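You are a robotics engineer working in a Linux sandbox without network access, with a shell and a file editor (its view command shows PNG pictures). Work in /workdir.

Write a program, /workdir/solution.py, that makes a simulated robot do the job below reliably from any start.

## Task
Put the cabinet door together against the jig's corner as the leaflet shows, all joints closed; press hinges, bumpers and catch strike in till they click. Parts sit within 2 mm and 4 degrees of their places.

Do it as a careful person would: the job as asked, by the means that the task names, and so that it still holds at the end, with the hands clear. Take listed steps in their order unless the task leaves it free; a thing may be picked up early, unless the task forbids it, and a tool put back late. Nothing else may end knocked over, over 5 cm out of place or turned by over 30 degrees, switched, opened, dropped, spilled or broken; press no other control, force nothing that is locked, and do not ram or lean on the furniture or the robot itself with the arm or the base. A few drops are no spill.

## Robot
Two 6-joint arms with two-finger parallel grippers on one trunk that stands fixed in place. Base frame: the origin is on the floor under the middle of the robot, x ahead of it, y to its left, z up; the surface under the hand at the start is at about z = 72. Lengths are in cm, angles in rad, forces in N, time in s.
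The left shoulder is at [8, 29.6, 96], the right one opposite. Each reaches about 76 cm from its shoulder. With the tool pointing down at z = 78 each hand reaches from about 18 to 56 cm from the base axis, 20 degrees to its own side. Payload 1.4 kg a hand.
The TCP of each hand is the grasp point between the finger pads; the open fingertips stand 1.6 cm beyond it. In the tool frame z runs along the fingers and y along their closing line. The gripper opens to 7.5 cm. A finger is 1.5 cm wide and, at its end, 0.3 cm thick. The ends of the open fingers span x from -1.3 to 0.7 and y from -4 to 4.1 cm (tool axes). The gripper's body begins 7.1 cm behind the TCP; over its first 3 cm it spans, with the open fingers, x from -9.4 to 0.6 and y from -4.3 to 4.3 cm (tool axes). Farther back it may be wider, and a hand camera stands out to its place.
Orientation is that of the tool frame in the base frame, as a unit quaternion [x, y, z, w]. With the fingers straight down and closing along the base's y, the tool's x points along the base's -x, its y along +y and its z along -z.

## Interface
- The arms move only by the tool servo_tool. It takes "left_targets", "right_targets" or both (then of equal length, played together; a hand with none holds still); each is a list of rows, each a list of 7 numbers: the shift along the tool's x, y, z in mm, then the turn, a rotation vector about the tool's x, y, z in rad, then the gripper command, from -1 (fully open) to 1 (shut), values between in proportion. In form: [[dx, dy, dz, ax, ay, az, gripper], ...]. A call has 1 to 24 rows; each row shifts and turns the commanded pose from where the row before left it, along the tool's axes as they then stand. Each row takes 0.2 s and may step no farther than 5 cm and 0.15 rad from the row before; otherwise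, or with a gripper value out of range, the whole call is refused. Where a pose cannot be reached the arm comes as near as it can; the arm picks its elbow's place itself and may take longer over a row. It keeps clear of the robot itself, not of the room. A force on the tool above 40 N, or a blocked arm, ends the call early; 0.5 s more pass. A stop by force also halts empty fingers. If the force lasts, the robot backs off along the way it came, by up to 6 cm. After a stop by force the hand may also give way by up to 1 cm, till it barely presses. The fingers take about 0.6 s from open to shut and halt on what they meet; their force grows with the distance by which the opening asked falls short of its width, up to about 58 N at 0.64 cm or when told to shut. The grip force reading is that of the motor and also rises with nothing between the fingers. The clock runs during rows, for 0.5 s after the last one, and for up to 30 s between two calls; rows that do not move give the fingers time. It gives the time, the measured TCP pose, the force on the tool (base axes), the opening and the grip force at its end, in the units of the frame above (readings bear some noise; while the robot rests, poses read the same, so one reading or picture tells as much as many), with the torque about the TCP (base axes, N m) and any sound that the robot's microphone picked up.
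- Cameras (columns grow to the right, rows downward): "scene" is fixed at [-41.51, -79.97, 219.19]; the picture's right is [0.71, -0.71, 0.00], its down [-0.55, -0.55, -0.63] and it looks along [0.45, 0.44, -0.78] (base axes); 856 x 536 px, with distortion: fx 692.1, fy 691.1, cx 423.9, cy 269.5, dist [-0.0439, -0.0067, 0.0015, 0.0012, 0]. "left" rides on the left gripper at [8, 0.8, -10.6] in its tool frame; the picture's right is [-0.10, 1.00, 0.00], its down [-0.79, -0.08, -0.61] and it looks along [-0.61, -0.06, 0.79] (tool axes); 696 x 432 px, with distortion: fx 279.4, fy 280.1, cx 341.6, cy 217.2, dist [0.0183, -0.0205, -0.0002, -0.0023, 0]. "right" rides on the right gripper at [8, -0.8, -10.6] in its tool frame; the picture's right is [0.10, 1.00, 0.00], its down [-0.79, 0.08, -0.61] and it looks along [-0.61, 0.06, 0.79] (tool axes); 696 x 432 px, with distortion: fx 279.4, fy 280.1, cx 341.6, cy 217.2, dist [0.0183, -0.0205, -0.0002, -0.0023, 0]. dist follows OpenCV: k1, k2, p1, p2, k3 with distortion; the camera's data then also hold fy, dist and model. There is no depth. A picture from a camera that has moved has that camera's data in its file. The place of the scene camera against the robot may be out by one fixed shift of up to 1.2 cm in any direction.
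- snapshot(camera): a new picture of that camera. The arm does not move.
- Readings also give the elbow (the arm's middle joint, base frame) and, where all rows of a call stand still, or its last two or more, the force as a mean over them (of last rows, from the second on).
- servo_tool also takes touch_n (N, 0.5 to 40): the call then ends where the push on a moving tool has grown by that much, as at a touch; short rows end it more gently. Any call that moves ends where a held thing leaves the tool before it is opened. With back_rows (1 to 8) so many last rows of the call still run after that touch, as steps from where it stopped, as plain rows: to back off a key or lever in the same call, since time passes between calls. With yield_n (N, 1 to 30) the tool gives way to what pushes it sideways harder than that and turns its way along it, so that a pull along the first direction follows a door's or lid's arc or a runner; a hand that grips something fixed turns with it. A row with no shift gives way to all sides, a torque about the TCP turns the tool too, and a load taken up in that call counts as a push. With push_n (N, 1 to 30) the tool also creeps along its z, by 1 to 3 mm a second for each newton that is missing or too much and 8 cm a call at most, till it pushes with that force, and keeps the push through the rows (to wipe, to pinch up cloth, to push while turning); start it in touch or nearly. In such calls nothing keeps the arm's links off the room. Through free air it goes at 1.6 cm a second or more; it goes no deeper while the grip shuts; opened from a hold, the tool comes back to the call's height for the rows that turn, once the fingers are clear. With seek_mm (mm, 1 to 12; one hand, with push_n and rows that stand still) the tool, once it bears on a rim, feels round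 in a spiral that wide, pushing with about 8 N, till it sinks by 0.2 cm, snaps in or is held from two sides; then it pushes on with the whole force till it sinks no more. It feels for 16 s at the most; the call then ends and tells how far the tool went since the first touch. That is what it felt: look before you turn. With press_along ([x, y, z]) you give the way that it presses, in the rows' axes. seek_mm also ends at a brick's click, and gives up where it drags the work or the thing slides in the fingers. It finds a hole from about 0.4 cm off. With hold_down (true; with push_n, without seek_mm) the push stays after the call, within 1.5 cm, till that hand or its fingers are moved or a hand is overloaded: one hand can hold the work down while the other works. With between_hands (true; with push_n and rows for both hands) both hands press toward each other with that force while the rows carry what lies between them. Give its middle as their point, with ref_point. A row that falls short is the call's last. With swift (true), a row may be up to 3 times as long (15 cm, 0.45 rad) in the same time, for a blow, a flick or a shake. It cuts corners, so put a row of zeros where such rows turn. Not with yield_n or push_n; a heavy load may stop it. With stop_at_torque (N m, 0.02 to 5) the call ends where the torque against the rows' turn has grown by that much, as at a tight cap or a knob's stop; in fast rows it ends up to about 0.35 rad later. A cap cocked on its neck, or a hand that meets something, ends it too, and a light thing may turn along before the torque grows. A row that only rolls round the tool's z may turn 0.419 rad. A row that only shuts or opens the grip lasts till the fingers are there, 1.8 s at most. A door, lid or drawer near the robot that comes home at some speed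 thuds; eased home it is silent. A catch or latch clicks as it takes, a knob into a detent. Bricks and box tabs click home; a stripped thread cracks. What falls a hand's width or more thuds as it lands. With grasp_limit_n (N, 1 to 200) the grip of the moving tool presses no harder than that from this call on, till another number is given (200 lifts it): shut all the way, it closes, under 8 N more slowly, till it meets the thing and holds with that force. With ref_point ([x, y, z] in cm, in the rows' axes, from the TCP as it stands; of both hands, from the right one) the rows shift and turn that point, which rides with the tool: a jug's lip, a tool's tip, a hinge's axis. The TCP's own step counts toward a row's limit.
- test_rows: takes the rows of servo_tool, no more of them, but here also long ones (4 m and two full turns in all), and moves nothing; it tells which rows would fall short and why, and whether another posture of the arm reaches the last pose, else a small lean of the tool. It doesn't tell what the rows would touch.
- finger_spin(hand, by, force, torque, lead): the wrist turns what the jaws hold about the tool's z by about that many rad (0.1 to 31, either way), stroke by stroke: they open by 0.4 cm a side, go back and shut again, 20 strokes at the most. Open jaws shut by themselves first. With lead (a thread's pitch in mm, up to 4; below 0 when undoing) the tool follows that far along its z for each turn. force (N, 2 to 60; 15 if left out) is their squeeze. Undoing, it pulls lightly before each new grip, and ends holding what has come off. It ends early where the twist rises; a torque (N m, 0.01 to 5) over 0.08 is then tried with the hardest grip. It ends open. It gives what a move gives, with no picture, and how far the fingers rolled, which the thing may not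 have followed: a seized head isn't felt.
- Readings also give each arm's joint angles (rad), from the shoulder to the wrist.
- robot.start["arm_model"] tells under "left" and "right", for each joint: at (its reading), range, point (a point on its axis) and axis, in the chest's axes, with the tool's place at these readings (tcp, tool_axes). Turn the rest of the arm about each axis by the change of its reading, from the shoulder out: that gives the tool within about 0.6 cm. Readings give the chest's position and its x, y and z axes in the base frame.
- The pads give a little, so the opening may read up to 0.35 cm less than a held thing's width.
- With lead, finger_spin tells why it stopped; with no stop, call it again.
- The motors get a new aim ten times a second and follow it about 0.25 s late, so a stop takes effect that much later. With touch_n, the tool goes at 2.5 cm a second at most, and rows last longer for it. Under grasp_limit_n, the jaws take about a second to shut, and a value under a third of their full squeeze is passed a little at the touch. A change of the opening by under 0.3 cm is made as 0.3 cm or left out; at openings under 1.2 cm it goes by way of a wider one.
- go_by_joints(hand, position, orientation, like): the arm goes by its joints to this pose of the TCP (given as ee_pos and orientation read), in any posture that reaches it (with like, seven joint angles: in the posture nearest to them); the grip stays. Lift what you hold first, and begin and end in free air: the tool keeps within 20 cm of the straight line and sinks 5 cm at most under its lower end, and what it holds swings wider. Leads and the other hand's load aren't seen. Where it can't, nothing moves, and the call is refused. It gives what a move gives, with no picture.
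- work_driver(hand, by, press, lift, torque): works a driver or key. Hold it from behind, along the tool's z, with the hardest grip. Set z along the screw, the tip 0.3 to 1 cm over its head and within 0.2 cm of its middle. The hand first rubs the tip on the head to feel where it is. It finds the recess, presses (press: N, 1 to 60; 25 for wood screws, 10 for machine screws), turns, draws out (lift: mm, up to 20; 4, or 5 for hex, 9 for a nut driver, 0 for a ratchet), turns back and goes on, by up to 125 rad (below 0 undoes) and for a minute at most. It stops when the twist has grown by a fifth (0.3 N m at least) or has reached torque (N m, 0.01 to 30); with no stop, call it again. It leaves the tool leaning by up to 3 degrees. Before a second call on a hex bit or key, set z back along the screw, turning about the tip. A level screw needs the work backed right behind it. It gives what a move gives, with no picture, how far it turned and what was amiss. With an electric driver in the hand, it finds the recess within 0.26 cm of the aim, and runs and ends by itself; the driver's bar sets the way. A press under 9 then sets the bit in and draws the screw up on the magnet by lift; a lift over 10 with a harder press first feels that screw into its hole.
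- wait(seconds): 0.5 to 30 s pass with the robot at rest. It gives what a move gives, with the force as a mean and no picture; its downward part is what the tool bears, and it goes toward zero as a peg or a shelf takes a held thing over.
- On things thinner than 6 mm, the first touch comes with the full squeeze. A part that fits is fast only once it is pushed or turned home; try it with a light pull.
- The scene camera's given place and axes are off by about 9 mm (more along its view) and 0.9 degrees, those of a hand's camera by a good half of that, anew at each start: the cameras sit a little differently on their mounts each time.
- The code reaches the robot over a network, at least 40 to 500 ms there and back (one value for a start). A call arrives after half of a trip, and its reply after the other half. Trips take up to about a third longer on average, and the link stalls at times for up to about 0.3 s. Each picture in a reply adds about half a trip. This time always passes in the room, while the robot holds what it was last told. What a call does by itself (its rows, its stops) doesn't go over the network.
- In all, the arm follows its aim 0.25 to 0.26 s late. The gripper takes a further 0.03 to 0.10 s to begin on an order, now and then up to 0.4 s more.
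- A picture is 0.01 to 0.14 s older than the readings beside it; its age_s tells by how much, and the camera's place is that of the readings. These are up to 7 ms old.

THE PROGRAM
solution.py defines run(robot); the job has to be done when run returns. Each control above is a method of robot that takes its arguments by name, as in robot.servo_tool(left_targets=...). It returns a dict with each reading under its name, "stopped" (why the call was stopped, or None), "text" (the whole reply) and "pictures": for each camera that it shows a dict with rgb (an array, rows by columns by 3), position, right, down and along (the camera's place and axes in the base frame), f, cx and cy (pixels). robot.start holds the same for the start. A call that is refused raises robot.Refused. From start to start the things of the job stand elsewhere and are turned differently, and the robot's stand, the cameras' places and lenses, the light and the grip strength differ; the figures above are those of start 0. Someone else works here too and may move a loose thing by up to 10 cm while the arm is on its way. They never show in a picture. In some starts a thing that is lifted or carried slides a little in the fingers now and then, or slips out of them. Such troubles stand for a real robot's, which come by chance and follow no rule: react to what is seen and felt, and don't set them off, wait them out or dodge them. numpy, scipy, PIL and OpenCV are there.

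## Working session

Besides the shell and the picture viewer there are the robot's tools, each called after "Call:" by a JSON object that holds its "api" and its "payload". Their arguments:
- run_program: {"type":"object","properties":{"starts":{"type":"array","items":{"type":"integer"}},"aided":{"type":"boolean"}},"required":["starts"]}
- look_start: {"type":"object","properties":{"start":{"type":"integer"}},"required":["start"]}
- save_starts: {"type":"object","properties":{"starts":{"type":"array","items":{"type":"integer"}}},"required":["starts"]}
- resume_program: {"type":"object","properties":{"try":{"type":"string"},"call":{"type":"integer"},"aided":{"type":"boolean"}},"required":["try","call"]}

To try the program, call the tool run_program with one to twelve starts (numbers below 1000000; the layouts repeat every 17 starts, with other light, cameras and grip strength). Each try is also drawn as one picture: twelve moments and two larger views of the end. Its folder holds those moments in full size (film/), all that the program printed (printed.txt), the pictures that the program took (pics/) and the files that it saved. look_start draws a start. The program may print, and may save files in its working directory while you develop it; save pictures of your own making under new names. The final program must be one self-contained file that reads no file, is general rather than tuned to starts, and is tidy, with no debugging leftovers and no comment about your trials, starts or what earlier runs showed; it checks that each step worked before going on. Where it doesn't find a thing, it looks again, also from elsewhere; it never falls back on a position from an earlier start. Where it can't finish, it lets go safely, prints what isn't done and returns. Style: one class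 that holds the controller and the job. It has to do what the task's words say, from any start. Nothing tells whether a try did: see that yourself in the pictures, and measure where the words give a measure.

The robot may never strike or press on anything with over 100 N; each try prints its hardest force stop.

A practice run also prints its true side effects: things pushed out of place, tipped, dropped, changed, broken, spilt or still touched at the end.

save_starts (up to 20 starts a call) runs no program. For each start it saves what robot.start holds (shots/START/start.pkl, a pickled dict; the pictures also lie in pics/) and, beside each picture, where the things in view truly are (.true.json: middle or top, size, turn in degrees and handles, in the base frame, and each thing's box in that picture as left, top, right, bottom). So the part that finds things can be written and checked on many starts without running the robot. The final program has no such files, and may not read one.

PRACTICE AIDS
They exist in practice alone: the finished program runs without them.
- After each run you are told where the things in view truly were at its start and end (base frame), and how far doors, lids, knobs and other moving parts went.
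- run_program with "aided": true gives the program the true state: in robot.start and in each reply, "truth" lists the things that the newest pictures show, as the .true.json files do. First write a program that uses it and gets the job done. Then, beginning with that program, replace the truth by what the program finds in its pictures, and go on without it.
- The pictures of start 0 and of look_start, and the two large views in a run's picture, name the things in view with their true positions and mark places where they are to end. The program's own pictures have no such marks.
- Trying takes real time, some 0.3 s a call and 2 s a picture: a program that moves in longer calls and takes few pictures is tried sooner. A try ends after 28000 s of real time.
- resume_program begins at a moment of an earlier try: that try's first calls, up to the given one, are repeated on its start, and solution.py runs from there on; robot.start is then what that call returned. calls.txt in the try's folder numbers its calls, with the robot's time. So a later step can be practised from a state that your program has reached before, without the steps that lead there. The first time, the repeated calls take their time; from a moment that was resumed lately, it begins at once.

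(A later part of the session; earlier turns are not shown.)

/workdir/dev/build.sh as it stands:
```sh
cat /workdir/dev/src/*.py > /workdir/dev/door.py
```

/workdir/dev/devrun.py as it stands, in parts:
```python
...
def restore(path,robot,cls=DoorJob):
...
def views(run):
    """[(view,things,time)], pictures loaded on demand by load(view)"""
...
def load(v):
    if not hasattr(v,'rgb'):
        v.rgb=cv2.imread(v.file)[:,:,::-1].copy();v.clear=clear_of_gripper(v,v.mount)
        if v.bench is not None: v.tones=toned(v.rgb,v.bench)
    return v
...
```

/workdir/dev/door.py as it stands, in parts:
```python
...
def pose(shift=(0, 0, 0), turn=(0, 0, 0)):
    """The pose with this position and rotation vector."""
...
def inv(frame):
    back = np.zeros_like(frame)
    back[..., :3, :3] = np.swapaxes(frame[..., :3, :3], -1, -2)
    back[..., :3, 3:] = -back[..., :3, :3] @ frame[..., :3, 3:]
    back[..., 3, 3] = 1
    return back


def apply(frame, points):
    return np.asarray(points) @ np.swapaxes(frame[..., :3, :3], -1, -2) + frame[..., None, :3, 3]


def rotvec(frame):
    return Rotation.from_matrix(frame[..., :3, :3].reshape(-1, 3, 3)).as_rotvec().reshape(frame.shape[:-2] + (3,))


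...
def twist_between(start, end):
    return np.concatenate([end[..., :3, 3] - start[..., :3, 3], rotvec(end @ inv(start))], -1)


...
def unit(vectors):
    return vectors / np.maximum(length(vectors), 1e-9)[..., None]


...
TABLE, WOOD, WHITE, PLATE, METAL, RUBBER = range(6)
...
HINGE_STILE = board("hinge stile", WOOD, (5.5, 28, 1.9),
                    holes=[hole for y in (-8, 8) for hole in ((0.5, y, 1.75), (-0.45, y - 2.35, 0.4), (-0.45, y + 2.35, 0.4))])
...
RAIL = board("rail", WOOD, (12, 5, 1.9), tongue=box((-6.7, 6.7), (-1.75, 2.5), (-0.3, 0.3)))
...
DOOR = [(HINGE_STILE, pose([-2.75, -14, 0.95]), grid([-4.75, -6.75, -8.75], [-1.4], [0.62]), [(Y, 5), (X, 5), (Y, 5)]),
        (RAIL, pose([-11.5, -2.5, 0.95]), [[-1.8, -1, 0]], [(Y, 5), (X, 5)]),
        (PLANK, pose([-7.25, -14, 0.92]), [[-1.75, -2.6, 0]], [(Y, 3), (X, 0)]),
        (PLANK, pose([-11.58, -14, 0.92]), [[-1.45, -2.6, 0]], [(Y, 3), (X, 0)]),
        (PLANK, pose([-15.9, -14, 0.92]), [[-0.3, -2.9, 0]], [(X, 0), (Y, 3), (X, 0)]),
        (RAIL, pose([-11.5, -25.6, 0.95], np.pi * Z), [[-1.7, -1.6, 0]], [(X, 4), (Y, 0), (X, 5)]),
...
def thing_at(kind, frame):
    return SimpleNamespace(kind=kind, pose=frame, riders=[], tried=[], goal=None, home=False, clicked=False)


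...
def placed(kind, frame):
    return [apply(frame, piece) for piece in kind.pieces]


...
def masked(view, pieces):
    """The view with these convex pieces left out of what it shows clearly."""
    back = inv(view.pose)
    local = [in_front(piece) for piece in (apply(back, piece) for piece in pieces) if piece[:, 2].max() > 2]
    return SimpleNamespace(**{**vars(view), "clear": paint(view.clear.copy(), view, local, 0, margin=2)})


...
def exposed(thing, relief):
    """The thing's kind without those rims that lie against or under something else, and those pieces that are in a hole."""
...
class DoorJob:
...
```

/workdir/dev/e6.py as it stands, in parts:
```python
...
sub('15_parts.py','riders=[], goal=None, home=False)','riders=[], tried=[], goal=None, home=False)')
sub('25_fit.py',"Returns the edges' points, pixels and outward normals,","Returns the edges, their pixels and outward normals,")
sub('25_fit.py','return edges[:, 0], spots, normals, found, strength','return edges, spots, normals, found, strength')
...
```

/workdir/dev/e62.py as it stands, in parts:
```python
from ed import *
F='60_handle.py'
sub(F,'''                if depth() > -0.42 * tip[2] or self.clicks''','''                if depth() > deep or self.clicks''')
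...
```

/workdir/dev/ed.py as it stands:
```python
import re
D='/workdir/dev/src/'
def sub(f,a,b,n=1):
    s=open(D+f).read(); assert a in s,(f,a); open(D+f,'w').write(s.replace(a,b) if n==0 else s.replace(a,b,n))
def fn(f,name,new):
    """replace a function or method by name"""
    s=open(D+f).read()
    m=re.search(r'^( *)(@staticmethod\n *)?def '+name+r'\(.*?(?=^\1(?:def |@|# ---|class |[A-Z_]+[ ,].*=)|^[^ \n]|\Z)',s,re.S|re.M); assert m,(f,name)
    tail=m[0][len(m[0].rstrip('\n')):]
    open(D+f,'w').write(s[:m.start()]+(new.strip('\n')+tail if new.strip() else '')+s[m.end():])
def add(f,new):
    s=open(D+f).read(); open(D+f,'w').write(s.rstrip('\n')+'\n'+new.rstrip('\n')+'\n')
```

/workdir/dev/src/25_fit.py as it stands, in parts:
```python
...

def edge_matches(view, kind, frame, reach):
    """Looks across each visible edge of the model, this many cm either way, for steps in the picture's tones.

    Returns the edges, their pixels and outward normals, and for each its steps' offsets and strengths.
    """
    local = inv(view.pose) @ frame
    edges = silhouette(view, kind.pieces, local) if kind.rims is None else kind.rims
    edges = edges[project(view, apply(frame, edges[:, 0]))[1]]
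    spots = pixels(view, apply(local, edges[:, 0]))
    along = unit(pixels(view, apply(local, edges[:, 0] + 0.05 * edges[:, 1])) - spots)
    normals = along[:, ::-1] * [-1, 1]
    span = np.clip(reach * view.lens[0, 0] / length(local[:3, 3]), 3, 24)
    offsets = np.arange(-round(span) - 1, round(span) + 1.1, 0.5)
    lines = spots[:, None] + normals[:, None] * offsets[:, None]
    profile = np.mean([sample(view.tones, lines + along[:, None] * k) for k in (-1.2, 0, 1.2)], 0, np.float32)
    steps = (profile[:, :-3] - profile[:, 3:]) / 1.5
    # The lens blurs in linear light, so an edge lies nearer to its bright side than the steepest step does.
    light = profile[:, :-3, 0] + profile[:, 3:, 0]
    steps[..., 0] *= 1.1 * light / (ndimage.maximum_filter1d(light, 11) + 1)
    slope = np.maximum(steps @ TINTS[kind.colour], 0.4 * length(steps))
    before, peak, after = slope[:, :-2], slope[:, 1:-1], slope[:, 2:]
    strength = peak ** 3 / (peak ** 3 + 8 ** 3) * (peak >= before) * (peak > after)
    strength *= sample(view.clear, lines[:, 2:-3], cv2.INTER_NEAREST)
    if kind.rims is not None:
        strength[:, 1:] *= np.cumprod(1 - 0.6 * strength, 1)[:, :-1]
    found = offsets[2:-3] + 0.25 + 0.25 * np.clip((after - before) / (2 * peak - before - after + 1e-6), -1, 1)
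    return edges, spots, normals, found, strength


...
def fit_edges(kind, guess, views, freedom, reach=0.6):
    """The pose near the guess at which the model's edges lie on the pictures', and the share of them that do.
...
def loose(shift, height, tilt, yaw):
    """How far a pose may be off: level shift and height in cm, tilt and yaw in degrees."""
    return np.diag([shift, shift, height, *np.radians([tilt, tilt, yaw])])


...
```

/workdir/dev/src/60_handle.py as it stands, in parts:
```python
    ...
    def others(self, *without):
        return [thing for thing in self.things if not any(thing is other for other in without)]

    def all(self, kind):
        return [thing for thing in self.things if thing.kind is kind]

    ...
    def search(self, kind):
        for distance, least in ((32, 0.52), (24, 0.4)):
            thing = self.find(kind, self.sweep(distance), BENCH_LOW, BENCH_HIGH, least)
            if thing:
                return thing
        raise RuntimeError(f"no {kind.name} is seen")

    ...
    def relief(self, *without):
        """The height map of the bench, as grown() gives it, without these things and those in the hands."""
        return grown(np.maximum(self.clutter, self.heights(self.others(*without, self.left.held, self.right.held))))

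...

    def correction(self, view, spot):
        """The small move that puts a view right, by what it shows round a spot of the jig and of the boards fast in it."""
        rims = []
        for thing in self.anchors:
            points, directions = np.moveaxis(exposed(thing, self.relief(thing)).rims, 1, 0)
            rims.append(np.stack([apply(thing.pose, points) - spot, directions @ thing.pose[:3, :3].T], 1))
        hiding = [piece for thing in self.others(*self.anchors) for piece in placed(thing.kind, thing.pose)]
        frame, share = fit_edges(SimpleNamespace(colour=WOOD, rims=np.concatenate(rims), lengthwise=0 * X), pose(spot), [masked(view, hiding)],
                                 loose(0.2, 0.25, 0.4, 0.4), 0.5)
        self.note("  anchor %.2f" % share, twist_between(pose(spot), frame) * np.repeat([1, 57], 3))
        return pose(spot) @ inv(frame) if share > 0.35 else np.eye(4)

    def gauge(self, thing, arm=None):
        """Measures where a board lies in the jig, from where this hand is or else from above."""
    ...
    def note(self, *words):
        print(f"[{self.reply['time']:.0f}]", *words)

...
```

```bash
cd /workdir/dev; cat > e68.py <<'EOF'
from ed import *
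F='60_handle.py'
fn(F,'correction','''
    def correction(self, view, spot):
        """The small move that puts a view right, by what it shows round a spot of the jig and of the boards fast in it."""
        rims = []
        for thing in self.anchors:
            points, directions = np.moveaxis(sharp_rims(exposed(thing, self.relief(thing)), thing.pose, view), 1, 0)
            rims.append(np.stack([apply(thing.pose, points) - spot, directions @ thing.pose[:3, :3].T], 1))
        hiding = [piece for thing in self.others(*self.anchors) for piece in placed(thing.kind, thing.pose)]
        frame, share = fit_edges(SimpleNamespace(colour=WOOD, rims=np.concatenate(rims), lengthwise=0 * X), pose(spot),
                                 [masked(view, hiding)], loose(0.2, 0.25, 0.4, 0.4), 0.5)
        self.note("  anchor %.2f" % share, twist_between(pose(spot), frame) * np.repeat([1, 57], 3))
        return pose(spot) @ inv(frame) if share > 0.35 else np.eye(4)
''')
sub('25_fit.py','''def edge_matches(''','''def sharp_rims(kind, frame, view):
    """The rims of the jig or a board but for those above a side that the camera sees, whose foot could be taken for them."""
    points, directions = np.moveaxis(kind.rims, 1, 0)
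    facing = (unit((inv(frame) @ view.pose)[:3, 3] - points) * np.cross(Z, directions)).sum(1)
    if kind.colour == PLATE:
        return kind.rims[(facing < 0) | (points[:, 2] > 0) | (points[:, 0] > 0)]
    return kind.rims[(facing > -0.05) | (np.abs(points[:, :2]) < kind.half[:2] - 0.01).all(1)]


def edge_matches(''')
EOF
python3 e68.py; sh build.sh; cat > e69.py <<'EOF'
from devrun import *
import re
DoorJob.note=lambda *a:0
for run in sys.argv[1:]:
    name=run;run='045_start'+run; j=restore(f'/workdir/runs/{run}/ck_clear.pkl',None); V=views(run); print(run)
    L=[l for l in open(f'/workdir/runs/{run}/printed.txt') if ' anchor ' in l or ' fit rail' in l]
    T=[float(re.match(r'\[(\d+)',l)[1]) for l in L if ' fit rail' in l and re.search(r'-2[4-8]\.\d* +0.95\]',l)]
    for v in V:
        if not any(-1<t-v.time<5 for t in T): continue
        ts=[thing_at(t.kind,t.pose) for t in v.things]
        for t,o in zip(ts,v.things): t.home=o.home
        home=[t for t in ts if t.home and t.kind.rims is not None]
        rail=[t for t in ts if t.kind is RAIL and -28<t.pose[1,3]<-24 and t.pose[2,3]<1.2]
        if not rail or len(home)<5: continue
        rail=rail[0]
        j.things=ts; j.anchors=[ts[0]]+[t for t in home if t.kind is HINGE_STILE or t.kind is RAIL and t.pose[1,3]>-5]
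        load(v); v.pose=j.correction(v,rail.pose[:3,3])@v.pose
        kind=exposed(rail,j.relief(rail)); hw=[p for o in ts if o.kind.rims is None for p in placed(o.kind,o.pose)]; m=masked(v,hw)
        r=[]
        for sharp in (0,1):
            if sharp: kind.rims=sharp_rims(kind,rail.pose,v)
            for reach in (.6,1.2):
                f,s=fit_edges(kind,rail.pose,[m],loose(.6,0,0,4),reach); r.append('|%6.2f %6.2f %4.1f (%.2f)'%(f[0,3],f[1,3],np.degrees(rotvec(f@inv(DOOR[5][1]))[2]),s))
        print('%5.0f'%v.time,len(home),'cam',v.pose[:3,3].round(0),'y0 %.2f'%rail.pose[1,3],*r)
        del v.rgb,v.tones
EOF
timeout 550 python3 e69.py 88 125 126 129 > /tmp/a.txt & timeout 550 python3 e69.py 139 77 132 134 121 > /tmp/b.txt; wait; cat /tmp/a.txt /tmp/b.txt
```

```text
045_start88
  946 5 cam [-23. -28.  17.] y0 -27.31 |-13.41 -27.47  0.3 (0.92) |-13.41 -27.46  0.3 (0.92) |-13.46 -27.47  0.2 (0.93) |-13.46 -27.47  0.2 (0.93)
  968 5 cam [-22. -36.  17.] y0 -27.47 |-11.36 -27.37 -0.3 (0.77) |-11.39 -27.48  1.5 (0.46) |-11.40 -27.38 -0.6 (0.86) |-11.41 -27.38 -0.6 (0.86)
  997 5 cam [-20. -35.  17.] y0 -25.63 |-11.42 -25.85 -0.5 (0.41) |-11.43 -26.57 -1.4 (0.46) |-11.42 -25.86 -0.8 (0.45) |-11.42 -26.57 -0.5 (0.78)
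 1020 5 cam [-22. -35.  17.] y0 -26.25 |-11.39 -26.27  3.4 (0.38) |-11.38 -26.30  3.6 (0.41) |-11.54 -26.70 -0.2 (0.59) |-11.64 -26.70 -0.0 (0.54)
 1024 5 cam [-16. -30.  25.] y0 -26.25 |-11.42 -26.03  0.2 (0.92) |-11.42 -26.03  0.2 (0.92) |-11.41 -26.01 -0.1 (0.90) |-11.42 -26.01 -0.1 (0.85)
 1028 5 cam [ -4. -38.  22.] y0 -26.25 |-11.60 -26.39  4.5 (0.45) |-11.60 -26.42  4.7 (0.44) |-11.54 -26.75  0.4 (0.80) |-11.53 -26.75  0.4 (0.82)
 1033 5 cam [-10. -28.  26.] y0 -26.03 |-11.44 -26.10  0.2 (0.91) |-11.44 -26.10  0.2 (0.91) |-11.44 -26.10  0.2 (0.91) |-11.44 -26.10  0.2 (0.91)
 1038 5 cam [-23. -35.  22.] y0 -26.03 |-11.40 -26.01 -0.2 (0.71) |-11.40 -26.23  2.9 (0.40) |-11.47 -26.00 -0.4 (0.60) |-11.47 -26.72  0.2 (0.81)
 1058 5 cam [-22. -34.  17.] y0 -26.06 |-11.43 -26.18  2.2 (0.43) |-11.43 -26.24  2.8 (0.40) |-11.42 -26.02 -0.5 (0.53) |-11.43 -26.73 -0.2 (0.68)
 1062 5 cam [-17. -30.  25.] y0 -26.06 |-11.44 -26.06  0.0 (0.92) |-11.44 -26.06  0.0 (0.92) |-11.44 -26.06  0.0 (0.92) |-11.44 -26.06  0.0 (0.92)
 1066 5 cam [ -4. -38.  22.] y0 -26.06 |-11.57 -26.04  0.0 (0.49) |-11.55 -26.40  4.4 (0.44) |-11.55 -26.73  0.6 (0.83) |-11.55 -26.74  0.5 (0.84)
 1090 5 cam [-20. -35.  17.] y0 -25.60 |-11.30 -25.60 -0.5 (0.40) |-11.30 -26.28 -0.0 (0.77) |-11.50 -25.93 -4.9 (0.29) |-11.47 -26.33  0.2 (0.64)
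 1118 5 cam [-22. -34.  17.] y0 -26.18 |-11.41 -26.18  3.3 (0.41) |-11.41 -26.17  3.3 (0.42) |-11.59 -26.59  0.2 (0.66) |-11.53 -26.59  0.3 (0.65)
 1122 5 cam [-16. -30.  25.] y0 -26.18 |-11.40 -25.92  0.2 (0.90) |-11.40 -25.92  0.2 (0.90) |-11.40 -25.90 -0.1 (0.85) |-11.40 -25.90 -0.1 (0.86)
 1127 5 cam [ -4. -38.  21.] y0 -26.18 |-11.58 -26.29  4.4 (0.48) |-11.58 -26.30  4.5 (0.51) |-11.53 -26.61  0.8 (0.79) |-11.53 -26.64  0.6 (0.78)
 1132 5 cam [-10. -28.  26.] y0 -25.93 |-11.45 -26.00  0.2 (0.90) |-11.45 -26.00  0.2 (0.90) |-11.45 -26.00  0.2 (0.90) |-11.45 -26.00  0.2 (0.90)
 1136 5 cam [-23. -34.  21.] y0 -25.93 |-11.44 -25.91 -0.1 (0.73) |-11.43 -26.13  3.0 (0.46) |-11.45 -25.91 -0.4 (0.65) |-11.45 -26.61  0.3 (0.83)
 1142 5 cam [-10. -27.  25.] y0 -25.96 |-11.44 -25.96  0.2 (0.91) |-11.44 -25.96  0.2 (0.91) |-11.44 -25.96  0.2 (0.91) |-11.44 -25.96  0.2 (0.91)
 1146 5 cam [-23. -34.  21.] y0 -25.96 |-11.42 -25.91 -0.0 (0.70) |-11.44 -26.14  3.1 (0.48) |-11.44 -25.91 -0.3 (0.59) |-11.43 -26.61  0.5 (0.71)
 1169 5 cam [-22. -34.  17.] y0 -25.83 |-11.40 -25.91 -0.4 (0.62) |-11.43 -26.16  2.6 (0.43) |-11.47 -25.92 -0.5 (0.52) |-11.46 -26.62  0.4 (0.73)
 1187 5 cam [-20. -35.  13.] y0 -25.92 |-11.31 -26.39 -0.5 (0.67) |-11.31 -26.37 -0.4 (0.68) |-11.44 -26.43 -0.6 (0.75) |-11.44 -26.42 -0.6 (0.76)
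 1192 5 cam [-20. -35.  17.] y0 -25.64 |-11.34 -25.74 -0.3 (0.46) |-11.35 -26.49 -0.8 (0.64) |-11.44 -25.76 -0.7 (0.45) |-11.44 -26.48 -0.4 (0.79)
 1214 5 cam [-22. -34.  17.] y0 -26.12 |-11.40 -26.18  3.4 (0.43) |-11.41 -26.21  3.5 (0.43) |-11.34 -26.61  0.3 (0.67) |-11.48 -26.60  0.3 (0.68)
 1218 5 cam [-16. -30.  25.] y0 -26.12 |-11.40 -25.87 -0.1 (0.90) |-11.41 -25.87 -0.1 (0.90) |-11.40 -25.87 -0.1 (0.90) |-11.41 -25.87 -0.1 (0.90)
 1222 5 cam [ -4. -38.  21.] y0 -26.12 |-11.58 -26.33  4.5 (0.46) |-11.59 -26.33  4.3 (0.50) |-11.53 -26.66  0.4 (0.83) |-11.53 -26.66  0.4 (0.83)
 1227 5 cam [-10. -28.  26.] y0 -25.96 |-11.44 -26.01  0.2 (0.91) |-11.44 -26.01  0.2 (0.91) |-11.44 -26.01  0.2 (0.91) |-11.44 -26.01  0.2 (0.91)
 1232 5 cam [-23. -34.  22.] y0 -25.96 |-11.43 -25.91 -0.2 (0.78) |-11.43 -26.13  3.0 (0.41) |-11.47 -25.91 -0.4 (0.72) |-11.47 -26.62  0.5 (0.83)
 1252 5 cam [-22. -34.  17.] y0 -25.97 |-11.39 -26.10  2.3 (0.43) |-11.39 -26.17  2.8 (0.44) |-11.43 -25.92 -0.5 (0.50) |-11.43 -26.62  0.3 (0.65)
 1256 5 cam [-16. -29.  25.] y0 -25.97 |-11.41 -25.77 -0.2 (0.92) |-11.41 -25.77 -0.2 (0.92) |-11.41 -25.77 -0.2 (0.92) |-11.41 -25.77 -0.2 (0.92)
 1260 5 cam [ -4. -38.  22.] y0 -25.97 |-11.55 -25.95  0.1 (0.49) |-11.58 -26.35  4.5 (0.46) |-11.54 -26.66  0.6 (0.79) |-11.54 -26.65  0.3 (0.84)
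 1286 5 cam [-20. -35.  17.] y0 -25.61 |-11.35 -25.74 -0.4 (0.47) |-11.36 -26.50 -0.2 (0.88) |-11.49 -25.76 -0.7 (0.45) |-11.49 -26.46 -0.0 (0.75)
 1306 5 cam [-22. -35.  17.] y0 -26.17 |-11.39 -26.16  2.4 (0.45) |-11.39 -26.22  3.3 (0.43) |-11.45 -26.66 -0.4 (0.68) |-11.47 -26.66 -0.1 (0.69)
 1311 5 cam [-16. -30.  25.] y0 -26.17 |-11.42 -25.82 -0.2 (0.91) |-11.42 -25.82 -0.2 (0.91) |-11.42 -25.82 -0.2 (0.91) |-11.42 -25.82 -0.2 (0.91)
 1315 5 cam [ -4. -38.  22.] y0 -26.17 |-11.55 -26.33  4.5 (0.42) |-11.56 -26.36  4.4 (0.43) |-11.52 -26.67  0.7 (0.79) |-11.52 -26.67  0.7 (0.81)
 1320 5 cam [-10. -28.  26.] y0 -26.01 |-11.43 -26.03  0.3 (0.90) |-11.43 -26.03  0.2 (0.90) |-11.43 -26.03  0.3 (0.90) |-11.43 -26.03  0.2 (0.90)
 1325 5 cam [-23. -34.  22.] y0 -26.01 |-11.42 -25.94 -0.2 (0.69) |-11.43 -26.18  3.0 (0.39) |-11.45 -26.22 -4.3 (0.38) |-11.44 -26.64  0.1 (0.79)
 1335 5 cam [-23. -34.  21.] y0 -25.99 |-11.43 -25.93 -0.2 (0.71) |-11.43 -26.17  3.0 (0.45) |-11.42 -25.93 -0.5 (0.61) |-11.43 -26.66 -0.2 (0.79)
 1354 5 cam [-22. -34.  17.] y0 -25.91 |-11.37 -25.93 -0.4 (0.60) |-11.40 -26.21  2.9 (0.37) |-11.43 -25.94 -0.6 (0.51) |-11.43 -26.64  0.2 (0.63)
 1358 5 cam [-17. -30.  25.] y0 -25.91 |-11.44 -25.99  0.1 (0.92) |-11.44 -25.99  0.1 (0.92) |-11.43 -25.99 -0.0 (0.89) |-11.44 -25.98 -0.1 (0.90)
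 1362 5 cam [ -5. -38.  22.] y0 -25.91 |-11.59 -25.97  0.2 (0.48) |-11.61 -26.35  4.7 (0.49) |-11.59 -25.99 -0.1 (0.45) |-11.57 -26.66  0.7 (0.81)
 1391 5 cam [-20. -35.  17.] y0 -25.60 |-11.28 -25.88  1.1 (0.48) |-11.31 -26.24 -1.1 (0.55) |-11.47 -26.02 -6.2 (0.30) |-11.42 -26.28  0.0 (0.76)
 1413 5 cam [-22. -34.  17.] y0 -26.16 |-11.43 -26.19  3.4 (0.47) |-11.43 -26.19  3.4 (0.44) |-11.32 -26.63  0.0 (0.71) |-11.53 -26.62  0.3 (0.69)
 1417 5 cam [-16. -30.  25.] y0 -26.16 |-11.42 -25.88 -0.1 (0.91) |-11.42 -25.88 -0.1 (0.91) |-11.42 -25.88 -0.1 (0.91) |-11.42 -25.88 -0.1 (0.91)
 1422 5 cam [ -5. -38.  22.] y0 -26.16 |-11.60 -26.29  4.3 (0.41) |-11.60 -26.32  4.4 (0.44) |-11.55 -26.62  0.4 (0.82) |-11.55 -26.61  0.4 (0.81)
 1432 5 cam [-23. -34.  22.] y0 -25.96 |-11.43 -25.89 -0.3 (0.75) |-11.43 -26.13  2.9 (0.40) |-11.44 -25.90 -0.4 (0.66) |-11.44 -26.58  0.3 (0.82)
 1450 5 cam [-22. -34.  17.] y0 -25.95 |-11.39 -25.89 -0.2 (0.60) |-11.41 -26.12  2.5 (0.45) |-11.45 -26.18 -4.4 (0.37) |-11.43 -26.62 -0.2 (0.73)
 1470 5 cam [-20. -35.  17.] y0 -25.60 |-11.33 -26.14 -2.1 (0.44) |-11.32 -26.23 -0.3 (0.87) |-11.45 -26.23 -0.4 (0.76) |-11.45 -26.24 -0.3 (0.76)
 1493 5 cam [-22. -35.  17.] y0 -26.16 |-11.39 -26.16  3.5 (0.44) |-11.39 -26.14  3.2 (0.39) |-11.53 -26.56  0.1 (0.58) |-11.58 -26.57 -0.0 (0.54)
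 1497 5 cam [-16. -30.  25.] y0 -26.16 |-11.42 -25.89  0.2 (0.91) |-11.42 -25.89  0.2 (0.91) |-11.42 -25.87 -0.0 (0.86) |-11.43 -25.93  0.8 (0.56)
 1501 5 cam [ -4. -38.  21.] y0 -26.16 |-11.61 -26.27  4.6 (0.48) |-11.61 -26.28  4.6 (0.49) |-11.55 -26.58  0.7 (0.84) |-11.55 -26.58  0.5 (0.85)
 1506 5 cam [-10. -28.  26.] y0 -25.93 |-11.44 -25.95  0.2 (0.90) |-11.44 -25.95  0.2 (0.90) |-11.44 -25.95  0.2 (0.90) |-11.44 -25.95  0.2 (0.90)
 1511 5 cam [-23. -34.  22.] y0 -25.93 |-11.43 -25.86 -0.1 (0.73) |-11.43 -26.10  3.1 (0.43) |-11.44 -25.87 -0.4 (0.63) |-11.44 -26.58  0.2 (0.72)
 1522 5 cam [-23. -34.  21.] y0 -25.91 |-11.43 -25.86 -0.0 (0.69) |-11.43 -26.09  3.1 (0.46) |-11.45 -26.14 -4.3 (0.35) |-11.43 -26.56  0.2 (0.81)
 1546 5 cam [-22. -34.  17.] y0 -25.79 |-11.39 -25.83 -0.5 (0.56) |-11.40 -26.11  3.2 (0.40) |-11.42 -25.84 -0.6 (0.49) |-11.42 -26.54  0.2 (0.76)
 1550 5 cam [-17. -29.  25.] y0 -25.79 |-11.45 -25.89  0.1 (0.91) |-11.45 -25.89  0.1 (0.91) |-11.45 -25.89  0.1 (0.91) |-11.45 -25.89  0.1 (0.91)
 1554 5 cam [ -4. -38.  22.] y0 -25.79 |-11.58 -25.88  0.2 (0.49) |-11.59 -26.26  4.5 (0.46) |-11.59 -25.89 -0.2 (0.48) |-11.55 -26.60  0.3 (0.81)
 1578 5 cam [-20. -35.  16.] y0 -25.60 |-11.34 -25.67 -0.5 (0.44) |-11.35 -26.37 -0.4 (0.56) |-11.44 -25.67 -0.7 (0.42) |-11.44 -26.39 -0.2 (0.80)
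 1607 5 cam [-22. -35.  17.] y0 -26.06 |-11.44 -26.16  3.4 (0.38) |-11.41 -26.15  3.2 (0.41) |-11.31 -26.56  0.1 (0.70) |-11.31 -26.57  0.1 (0.63)
 1612 5 cam [-10. -28.  26.] y0 -26.06 |-11.43 -25.93  0.2 (0.91) |-11.43 -25.93  0.2 (0.91) |-11.43 -25.93  0.2 (0.91) |-11.43 -25.93  0.2 (0.91)
 1617 5 cam [-23. -34.  22.] y0 -26.06 |-11.42 -26.09  3.0 (0.40) |-11.43 -26.09  3.0 (0.41) |-11.31 -26.57  0.1 (0.82) |-11.31 -26.57  0.2 (0.82)
045_start125
 1032 5 cam [-24. -26.  15.] y0 -27.13 |-13.18 -27.13 -0.1 (0.93) |-13.18 -27.13 -0.1 (0.93) |-13.23 -27.13 -0.1 (0.93) |-13.23 -27.13 -0.1 (0.93)
 1061 5 cam [-22. -39.  14.] y0 -27.13 |-11.56 -26.94 -1.2 (0.63) |-11.55 -26.90 -0.7 (0.70) |-11.61 -27.18 -4.1 (0.47) |-12.10 -27.63 -0.2 (0.80)
 1082 5 cam [-20. -35.  16.] y0 -25.60 |-11.55 -25.55  0.1 (0.81) |-11.54 -25.94  1.6 (0.51) |-11.51 -25.56  0.1 (0.80) |-11.52 -25.90 -4.4 (0.32)
 1102 5 cam [-21. -37.  14.] y0 -25.46 |-11.56 -25.48 -0.5 (0.56) |-11.43 -26.13  1.6 (0.52) |-11.51 -26.20 -0.1 (0.83) |-11.51 -26.22 -0.3 (0.81)
 1107 5 cam [-11. -28.  25.] y0 -25.46 |-11.51 -25.67  0.1 (0.91) |-11.51 -25.67  0.1 (0.91) |-11.51 -25.67  0.1 (0.91) |-11.51 -25.67  0.1 (0.91)
 1111 5 cam [-25. -31.  20.] y0 -25.46 |-11.44 -25.51 -0.5 (0.65) |-11.44 -25.72 -1.6 (0.33) |-11.50 -25.53 -0.4 (0.84) |-11.53 -25.77 -3.9 (0.41)
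 2220 7 cam [ -9. -37.  22.] y0 -25.60 |-11.53 -25.44 -0.3 (0.68) |-11.50 -25.46 -0.7 (0.63) |-11.50 -25.47  0.0 (0.84) |-11.50 -26.18  0.3 (0.84)
 2224 7 cam [-13. -25.  25.] y0 -25.62 |-11.44 -25.64 -0.0 (0.78) |-11.44 -25.64 -0.0 (0.79) |-11.44 -25.64 -0.0 (0.78) |-11.44 -25.64 -0.0 (0.79)
 2229 7 cam [ -3. -36.  21.] y0 -25.62 |-11.26 -25.71 -0.3 (0.54) |-11.40 -26.02  3.2 (0.42) |-11.27 -25.74  0.2 (0.51) |-11.35 -26.41  0.8 (0.56)
045_start126
  772 5 cam [-24. -26.  13.] y0 -27.20 |-13.29 -27.30 -0.4 (0.94) |-13.30 -27.30 -0.4 (0.94) |-13.35 -27.30 -0.4 (0.93) |-13.35 -27.30 -0.4 (0.93)
  807 5 cam [-21. -35.  17.] y0 -27.31 |-11.47 -27.23 -0.5 (0.87) |-11.49 -27.23 -0.6 (0.89) |-11.49 -27.26 -0.4 (0.86) |-11.53 -27.94  0.5 (0.80)
  832 5 cam [-20. -35.  16.] y0 -25.60 |-11.64 -25.94 -0.5 (0.89) |-11.66 -25.56 -6.5 (0.36) |-11.52 -25.90 -0.5 (0.76) |-11.52 -25.90 -0.5 (0.72)
  841 5 cam [-19. -15.  20.] y0 -25.60 |-11.63 -25.37  0.1 (0.93) |-11.63 -25.37  0.1 (0.93) |-11.51 -25.34  0.1 (0.84) |-11.56 -24.76  2.9 (0.76)
  862 5 cam [-24. -21.  18.] y0 -25.35 |-11.23 -25.39  0.2 (0.91) |-11.22 -25.39  0.2 (0.91) |-11.50 -25.35  0.2 (0.78) |-11.54 -24.76  3.5 (0.77)
 1964 7 cam [-10. -26.  25.] y0 -25.60 |-11.50 -25.75 -0.1 (0.44) |-11.48 -25.00 -0.3 (0.91) |-11.50 -25.75 -0.1 (0.44) |-11.48 -25.00 -0.3 (0.91)
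 1968 7 cam [-16. -39.  20.] y0 -25.60 |-11.47 -25.83  1.2 (0.45) |-11.48 -25.27 -1.0 (0.68) |-11.50 -25.98  0.5 (0.83) |-11.50 -25.98  0.4 (0.83)
 1974 7 cam [-10. -27.  25.] y0 -25.17 |-11.43 -25.35 -0.2 (0.91) |-11.44 -25.35 -0.2 (0.91) |-11.43 -25.35 -0.2 (0.91) |-11.44 -25.35 -0.2 (0.91)
 1978 7 cam [-20. -37.  20.] y0 -25.17 |-11.44 -25.27 -0.2 (0.87) |-11.44 -25.27 -0.2 (0.88) |-11.45 -25.31 -0.3 (0.83) |-11.45 -26.00  0.2 (0.82)
045_start129
  922 5 cam [-19. -26.  17.] y0 -27.36 |-13.02 -27.30  0.3 (0.94) |-13.02 -27.30  0.3 (0.94) |-13.02 -27.30  0.3 (0.94) |-13.02 -27.30  0.3 (0.94)
  941 5 cam [-23. -20.  16.] y0 -27.31 |-11.46 -27.23  0.2 (0.91) |-11.46 -27.23  0.2 (0.91) |-11.47 -27.22  0.3 (0.85) |-11.47 -27.22  0.3 (0.85)
  960 5 cam [-16. -21.  15.] y0 -25.60 |-11.57 -25.47 -0.6 (0.93) |-11.57 -25.47 -0.6 (0.93) |-11.57 -25.48 -0.4 (0.89) |-11.57 -25.48 -0.4 (0.89)
  979 5 cam [-21. -18.  16.] y0 -25.47 |-11.47 -25.52  0.1 (0.90) |-11.47 -25.52  0.1 (0.88) |-11.50 -25.51  0.2 (0.84) |-11.50 -25.51  0.2 (0.84)
 1999 7 cam [-10. -26.  24.] y0 -25.60 |-11.50 -25.63  0.2 (0.91) |-11.50 -25.63  0.2 (0.91) |-11.50 -25.63  0.2 (0.91) |-11.50 -25.63  0.2 (0.91)
 2003 7 cam [-21. -18.  21.] y0 -25.60 |-11.53 -25.59  0.1 (0.91) |-11.53 -25.59  0.1 (0.91) |-11.50 -25.55  0.2 (0.84) |-11.50 -25.55  0.2 (0.84)
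045_start139
 1016 5 cam [-22. -28.  17.] y0 -27.08 |-13.14 -27.07 -0.2 (0.92) |-13.14 -27.07 -0.2 (0.92) |-13.13 -27.07 -0.2 (0.93) |-13.13 -27.07 -0.2 (0.93)
 1041 5 cam [-21. -34.  16.] y0 -27.07 |-11.36 -26.96 -0.8 (0.73) |-11.42 -27.20  1.2 (0.54) |-11.47 -26.98 -0.6 (0.85) |-11.47 -26.99 -0.6 (0.85)
 1051 5 cam [ -5. -38.  21.] y0 -27.07 |-11.53 -27.00 -0.6 (0.61) |-11.57 -27.34  1.3 (0.52) |-11.54 -27.04 -0.1 (0.87) |-11.54 -27.04 -0.1 (0.87)
 1078 5 cam [-19. -34.  16.] y0 -25.60 |-11.41 -25.70 -0.1 (0.79) |-11.41 -26.16  0.5 (0.48) |-11.47 -25.71 -0.1 (0.74) |-11.53 -26.15 -5.6 (0.33)
 1105 5 cam [-22. -33.  16.] y0 -25.65 |-11.50 -25.76 -0.8 (0.69) |-11.51 -26.02  1.4 (0.54) |-11.50 -25.78 -0.7 (0.83) |-11.52 -26.02 -4.4 (0.33)
045_start77
 1021 5 cam [-18. -26.  19.] y0 -27.30 |-13.17 -27.28  0.1 (0.94) |-13.17 -27.28  0.1 (0.94) |-13.17 -27.28  0.1 (0.94) |-13.17 -27.28  0.1 (0.94)
 1044 5 cam [-21. -16.  15.] y0 -27.26 |-11.58 -27.22  0.5 (0.93) |-11.58 -27.22  0.5 (0.92) |-11.48 -27.20  0.4 (0.86) |-11.65 -26.73  5.9 (0.65)
 1068 5 cam [-11. -21.  17.] y0 -25.62 |-11.52 -25.51 -0.8 (0.92) |-11.52 -25.51 -0.8 (0.92) |-11.52 -25.49 -0.7 (0.89) |-11.52 -25.49 -0.7 (0.89)
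 1093 5 cam [-21. -14.  14.] y0 -25.51 |-11.62 -25.59  0.2 (0.91) |-11.62 -25.59  0.3 (0.91) |-11.52 -25.54  0.2 (0.84) |-11.55 -25.12  5.5 (0.57)
 2311 7 cam [-22. -35.  21.] y0 -25.60 |-11.51 -25.59 -0.2 (0.73) |-11.51 -25.59 -0.3 (0.75) |-11.50 -25.57  0.3 (0.83) |-11.49 -26.28  0.7 (0.84)
045_start132
  750 5 cam [-21. -26.  18.] y0 -27.14 |-13.21 -27.16  0.0 (0.94) |-13.21 -27.16  0.0 (0.94) |-13.22 -27.16  0.0 (0.93) |-13.22 -27.16  0.0 (0.93)
  769 5 cam [-21. -16.  15.] y0 -27.17 |-11.47 -27.13  0.5 (0.93) |-11.47 -27.13  0.5 (0.93) |-11.48 -27.11  0.5 (0.86) |-11.48 -27.11  0.5 (0.86)
  789 5 cam [-14. -21.  17.] y0 -25.60 |-11.50 -25.52 -0.1 (0.92) |-11.50 -25.52 -0.1 (0.92) |-11.50 -25.51 -0.1 (0.87) |-11.50 -25.51 -0.1 (0.87)
  808 5 cam [-21. -15.  15.] y0 -25.52 |-11.53 -25.56  0.2 (0.91) |-11.53 -25.56  0.2 (0.90) |-11.50 -25.52  0.2 (0.84) |-11.54 -25.08  5.8 (0.55)
 1769 7 cam [-15. -20.  24.] y0 -25.60 |-11.52 -25.58  0.2 (0.90) |-11.52 -25.58  0.2 (0.90) |-11.50 -25.56  0.2 (0.84) |-11.50 -25.56  0.2 (0.84)
 1773 7 cam [-21. -34.  21.] y0 -25.60 |-11.50 -25.55 -0.6 (0.60) |-11.50 -25.71  1.6 (0.56) |-11.50 -25.54 -0.0 (0.84) |-11.49 -26.24  0.7 (0.83)
045_start134
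  884 5 cam [-25. -26.  13.] y0 -27.32 |-13.02 -27.30 -0.2 (0.94) |-13.02 -27.30 -0.2 (0.94) |-13.05 -27.30 -0.2 (0.93) |-13.05 -27.30 -0.2 (0.93)
  908 5 cam [-21. -16.  11.] y0 -27.31 |-11.46 -27.28  1.2 (0.91) |-11.46 -27.28  1.2 (0.93) |-11.46 -27.26  1.1 (0.86) |-11.46 -27.26  1.1 (0.86)
  934 5 cam [-11. -21.  17.] y0 -25.61 |-11.50 -25.52  0.1 (0.92) |-11.50 -25.52  0.1 (0.92) |-11.50 -25.52  0.1 (0.87) |-11.50 -25.52  0.1 (0.87)
  961 5 cam [-19. -16.  14.] y0 -25.52 |-11.49 -25.52  0.3 (0.92) |-11.49 -25.52  0.3 (0.92) |-11.50 -25.50  0.3 (0.84) |-11.50 -25.50  0.3 (0.84)
 1886 7 cam [-10. -25.  25.] y0 -25.60 |-11.50 -25.62  0.3 (0.91) |-11.50 -25.62  0.3 (0.91) |-11.50 -25.62  0.3 (0.91) |-11.50 -25.62  0.3 (0.91)
 1891 7 cam [-17. -13.  20.] y0 -25.60 |-11.51 -25.58  0.3 (0.91) |-11.51 -25.58  0.3 (0.91) |-11.50 -25.55  0.3 (0.84) |-11.50 -25.55  0.3 (0.84)
045_start121
  977 5 cam [-26. -27.  13.] y0 -27.20 |-13.14 -27.26  0.2 (0.94) |-13.14 -27.26  0.2 (0.94) |-13.21 -27.26  0.2 (0.93) |-13.21 -27.26  0.2 (0.93)
  998 5 cam [-30. -30.  15.] y0 -27.24 |-11.56 -27.23  1.2 (0.85) |-11.57 -27.23  1.2 (0.85) |-11.64 -27.23  1.2 (0.87) |-11.64 -27.23  1.2 (0.87)
 1031 5 cam [-20. -35.  16.] y0 -25.63 |-11.51 -25.43  0.8 (0.76) |-11.50 -25.98  0.6 (0.40) |-11.56 -25.44  1.0 (0.76) |-11.55 -25.64 -1.9 (0.30)
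 1052 5 cam [-23. -34.  17.] y0 -25.46 |-11.32 -25.67  1.6 (0.57) |-11.34 -25.72  2.5 (0.54) |-11.53 -25.40 -0.7 (0.83) |-11.54 -26.04  0.3 (0.45)
 1064 5 cam [-23. -34.  21.] y0 -25.46 |-11.40 -25.44 -1.1 (0.65) |-11.45 -25.67  1.6 (0.48) |-11.53 -25.45 -0.5 (0.83) |-11.53 -25.45 -0.5 (0.83)
```

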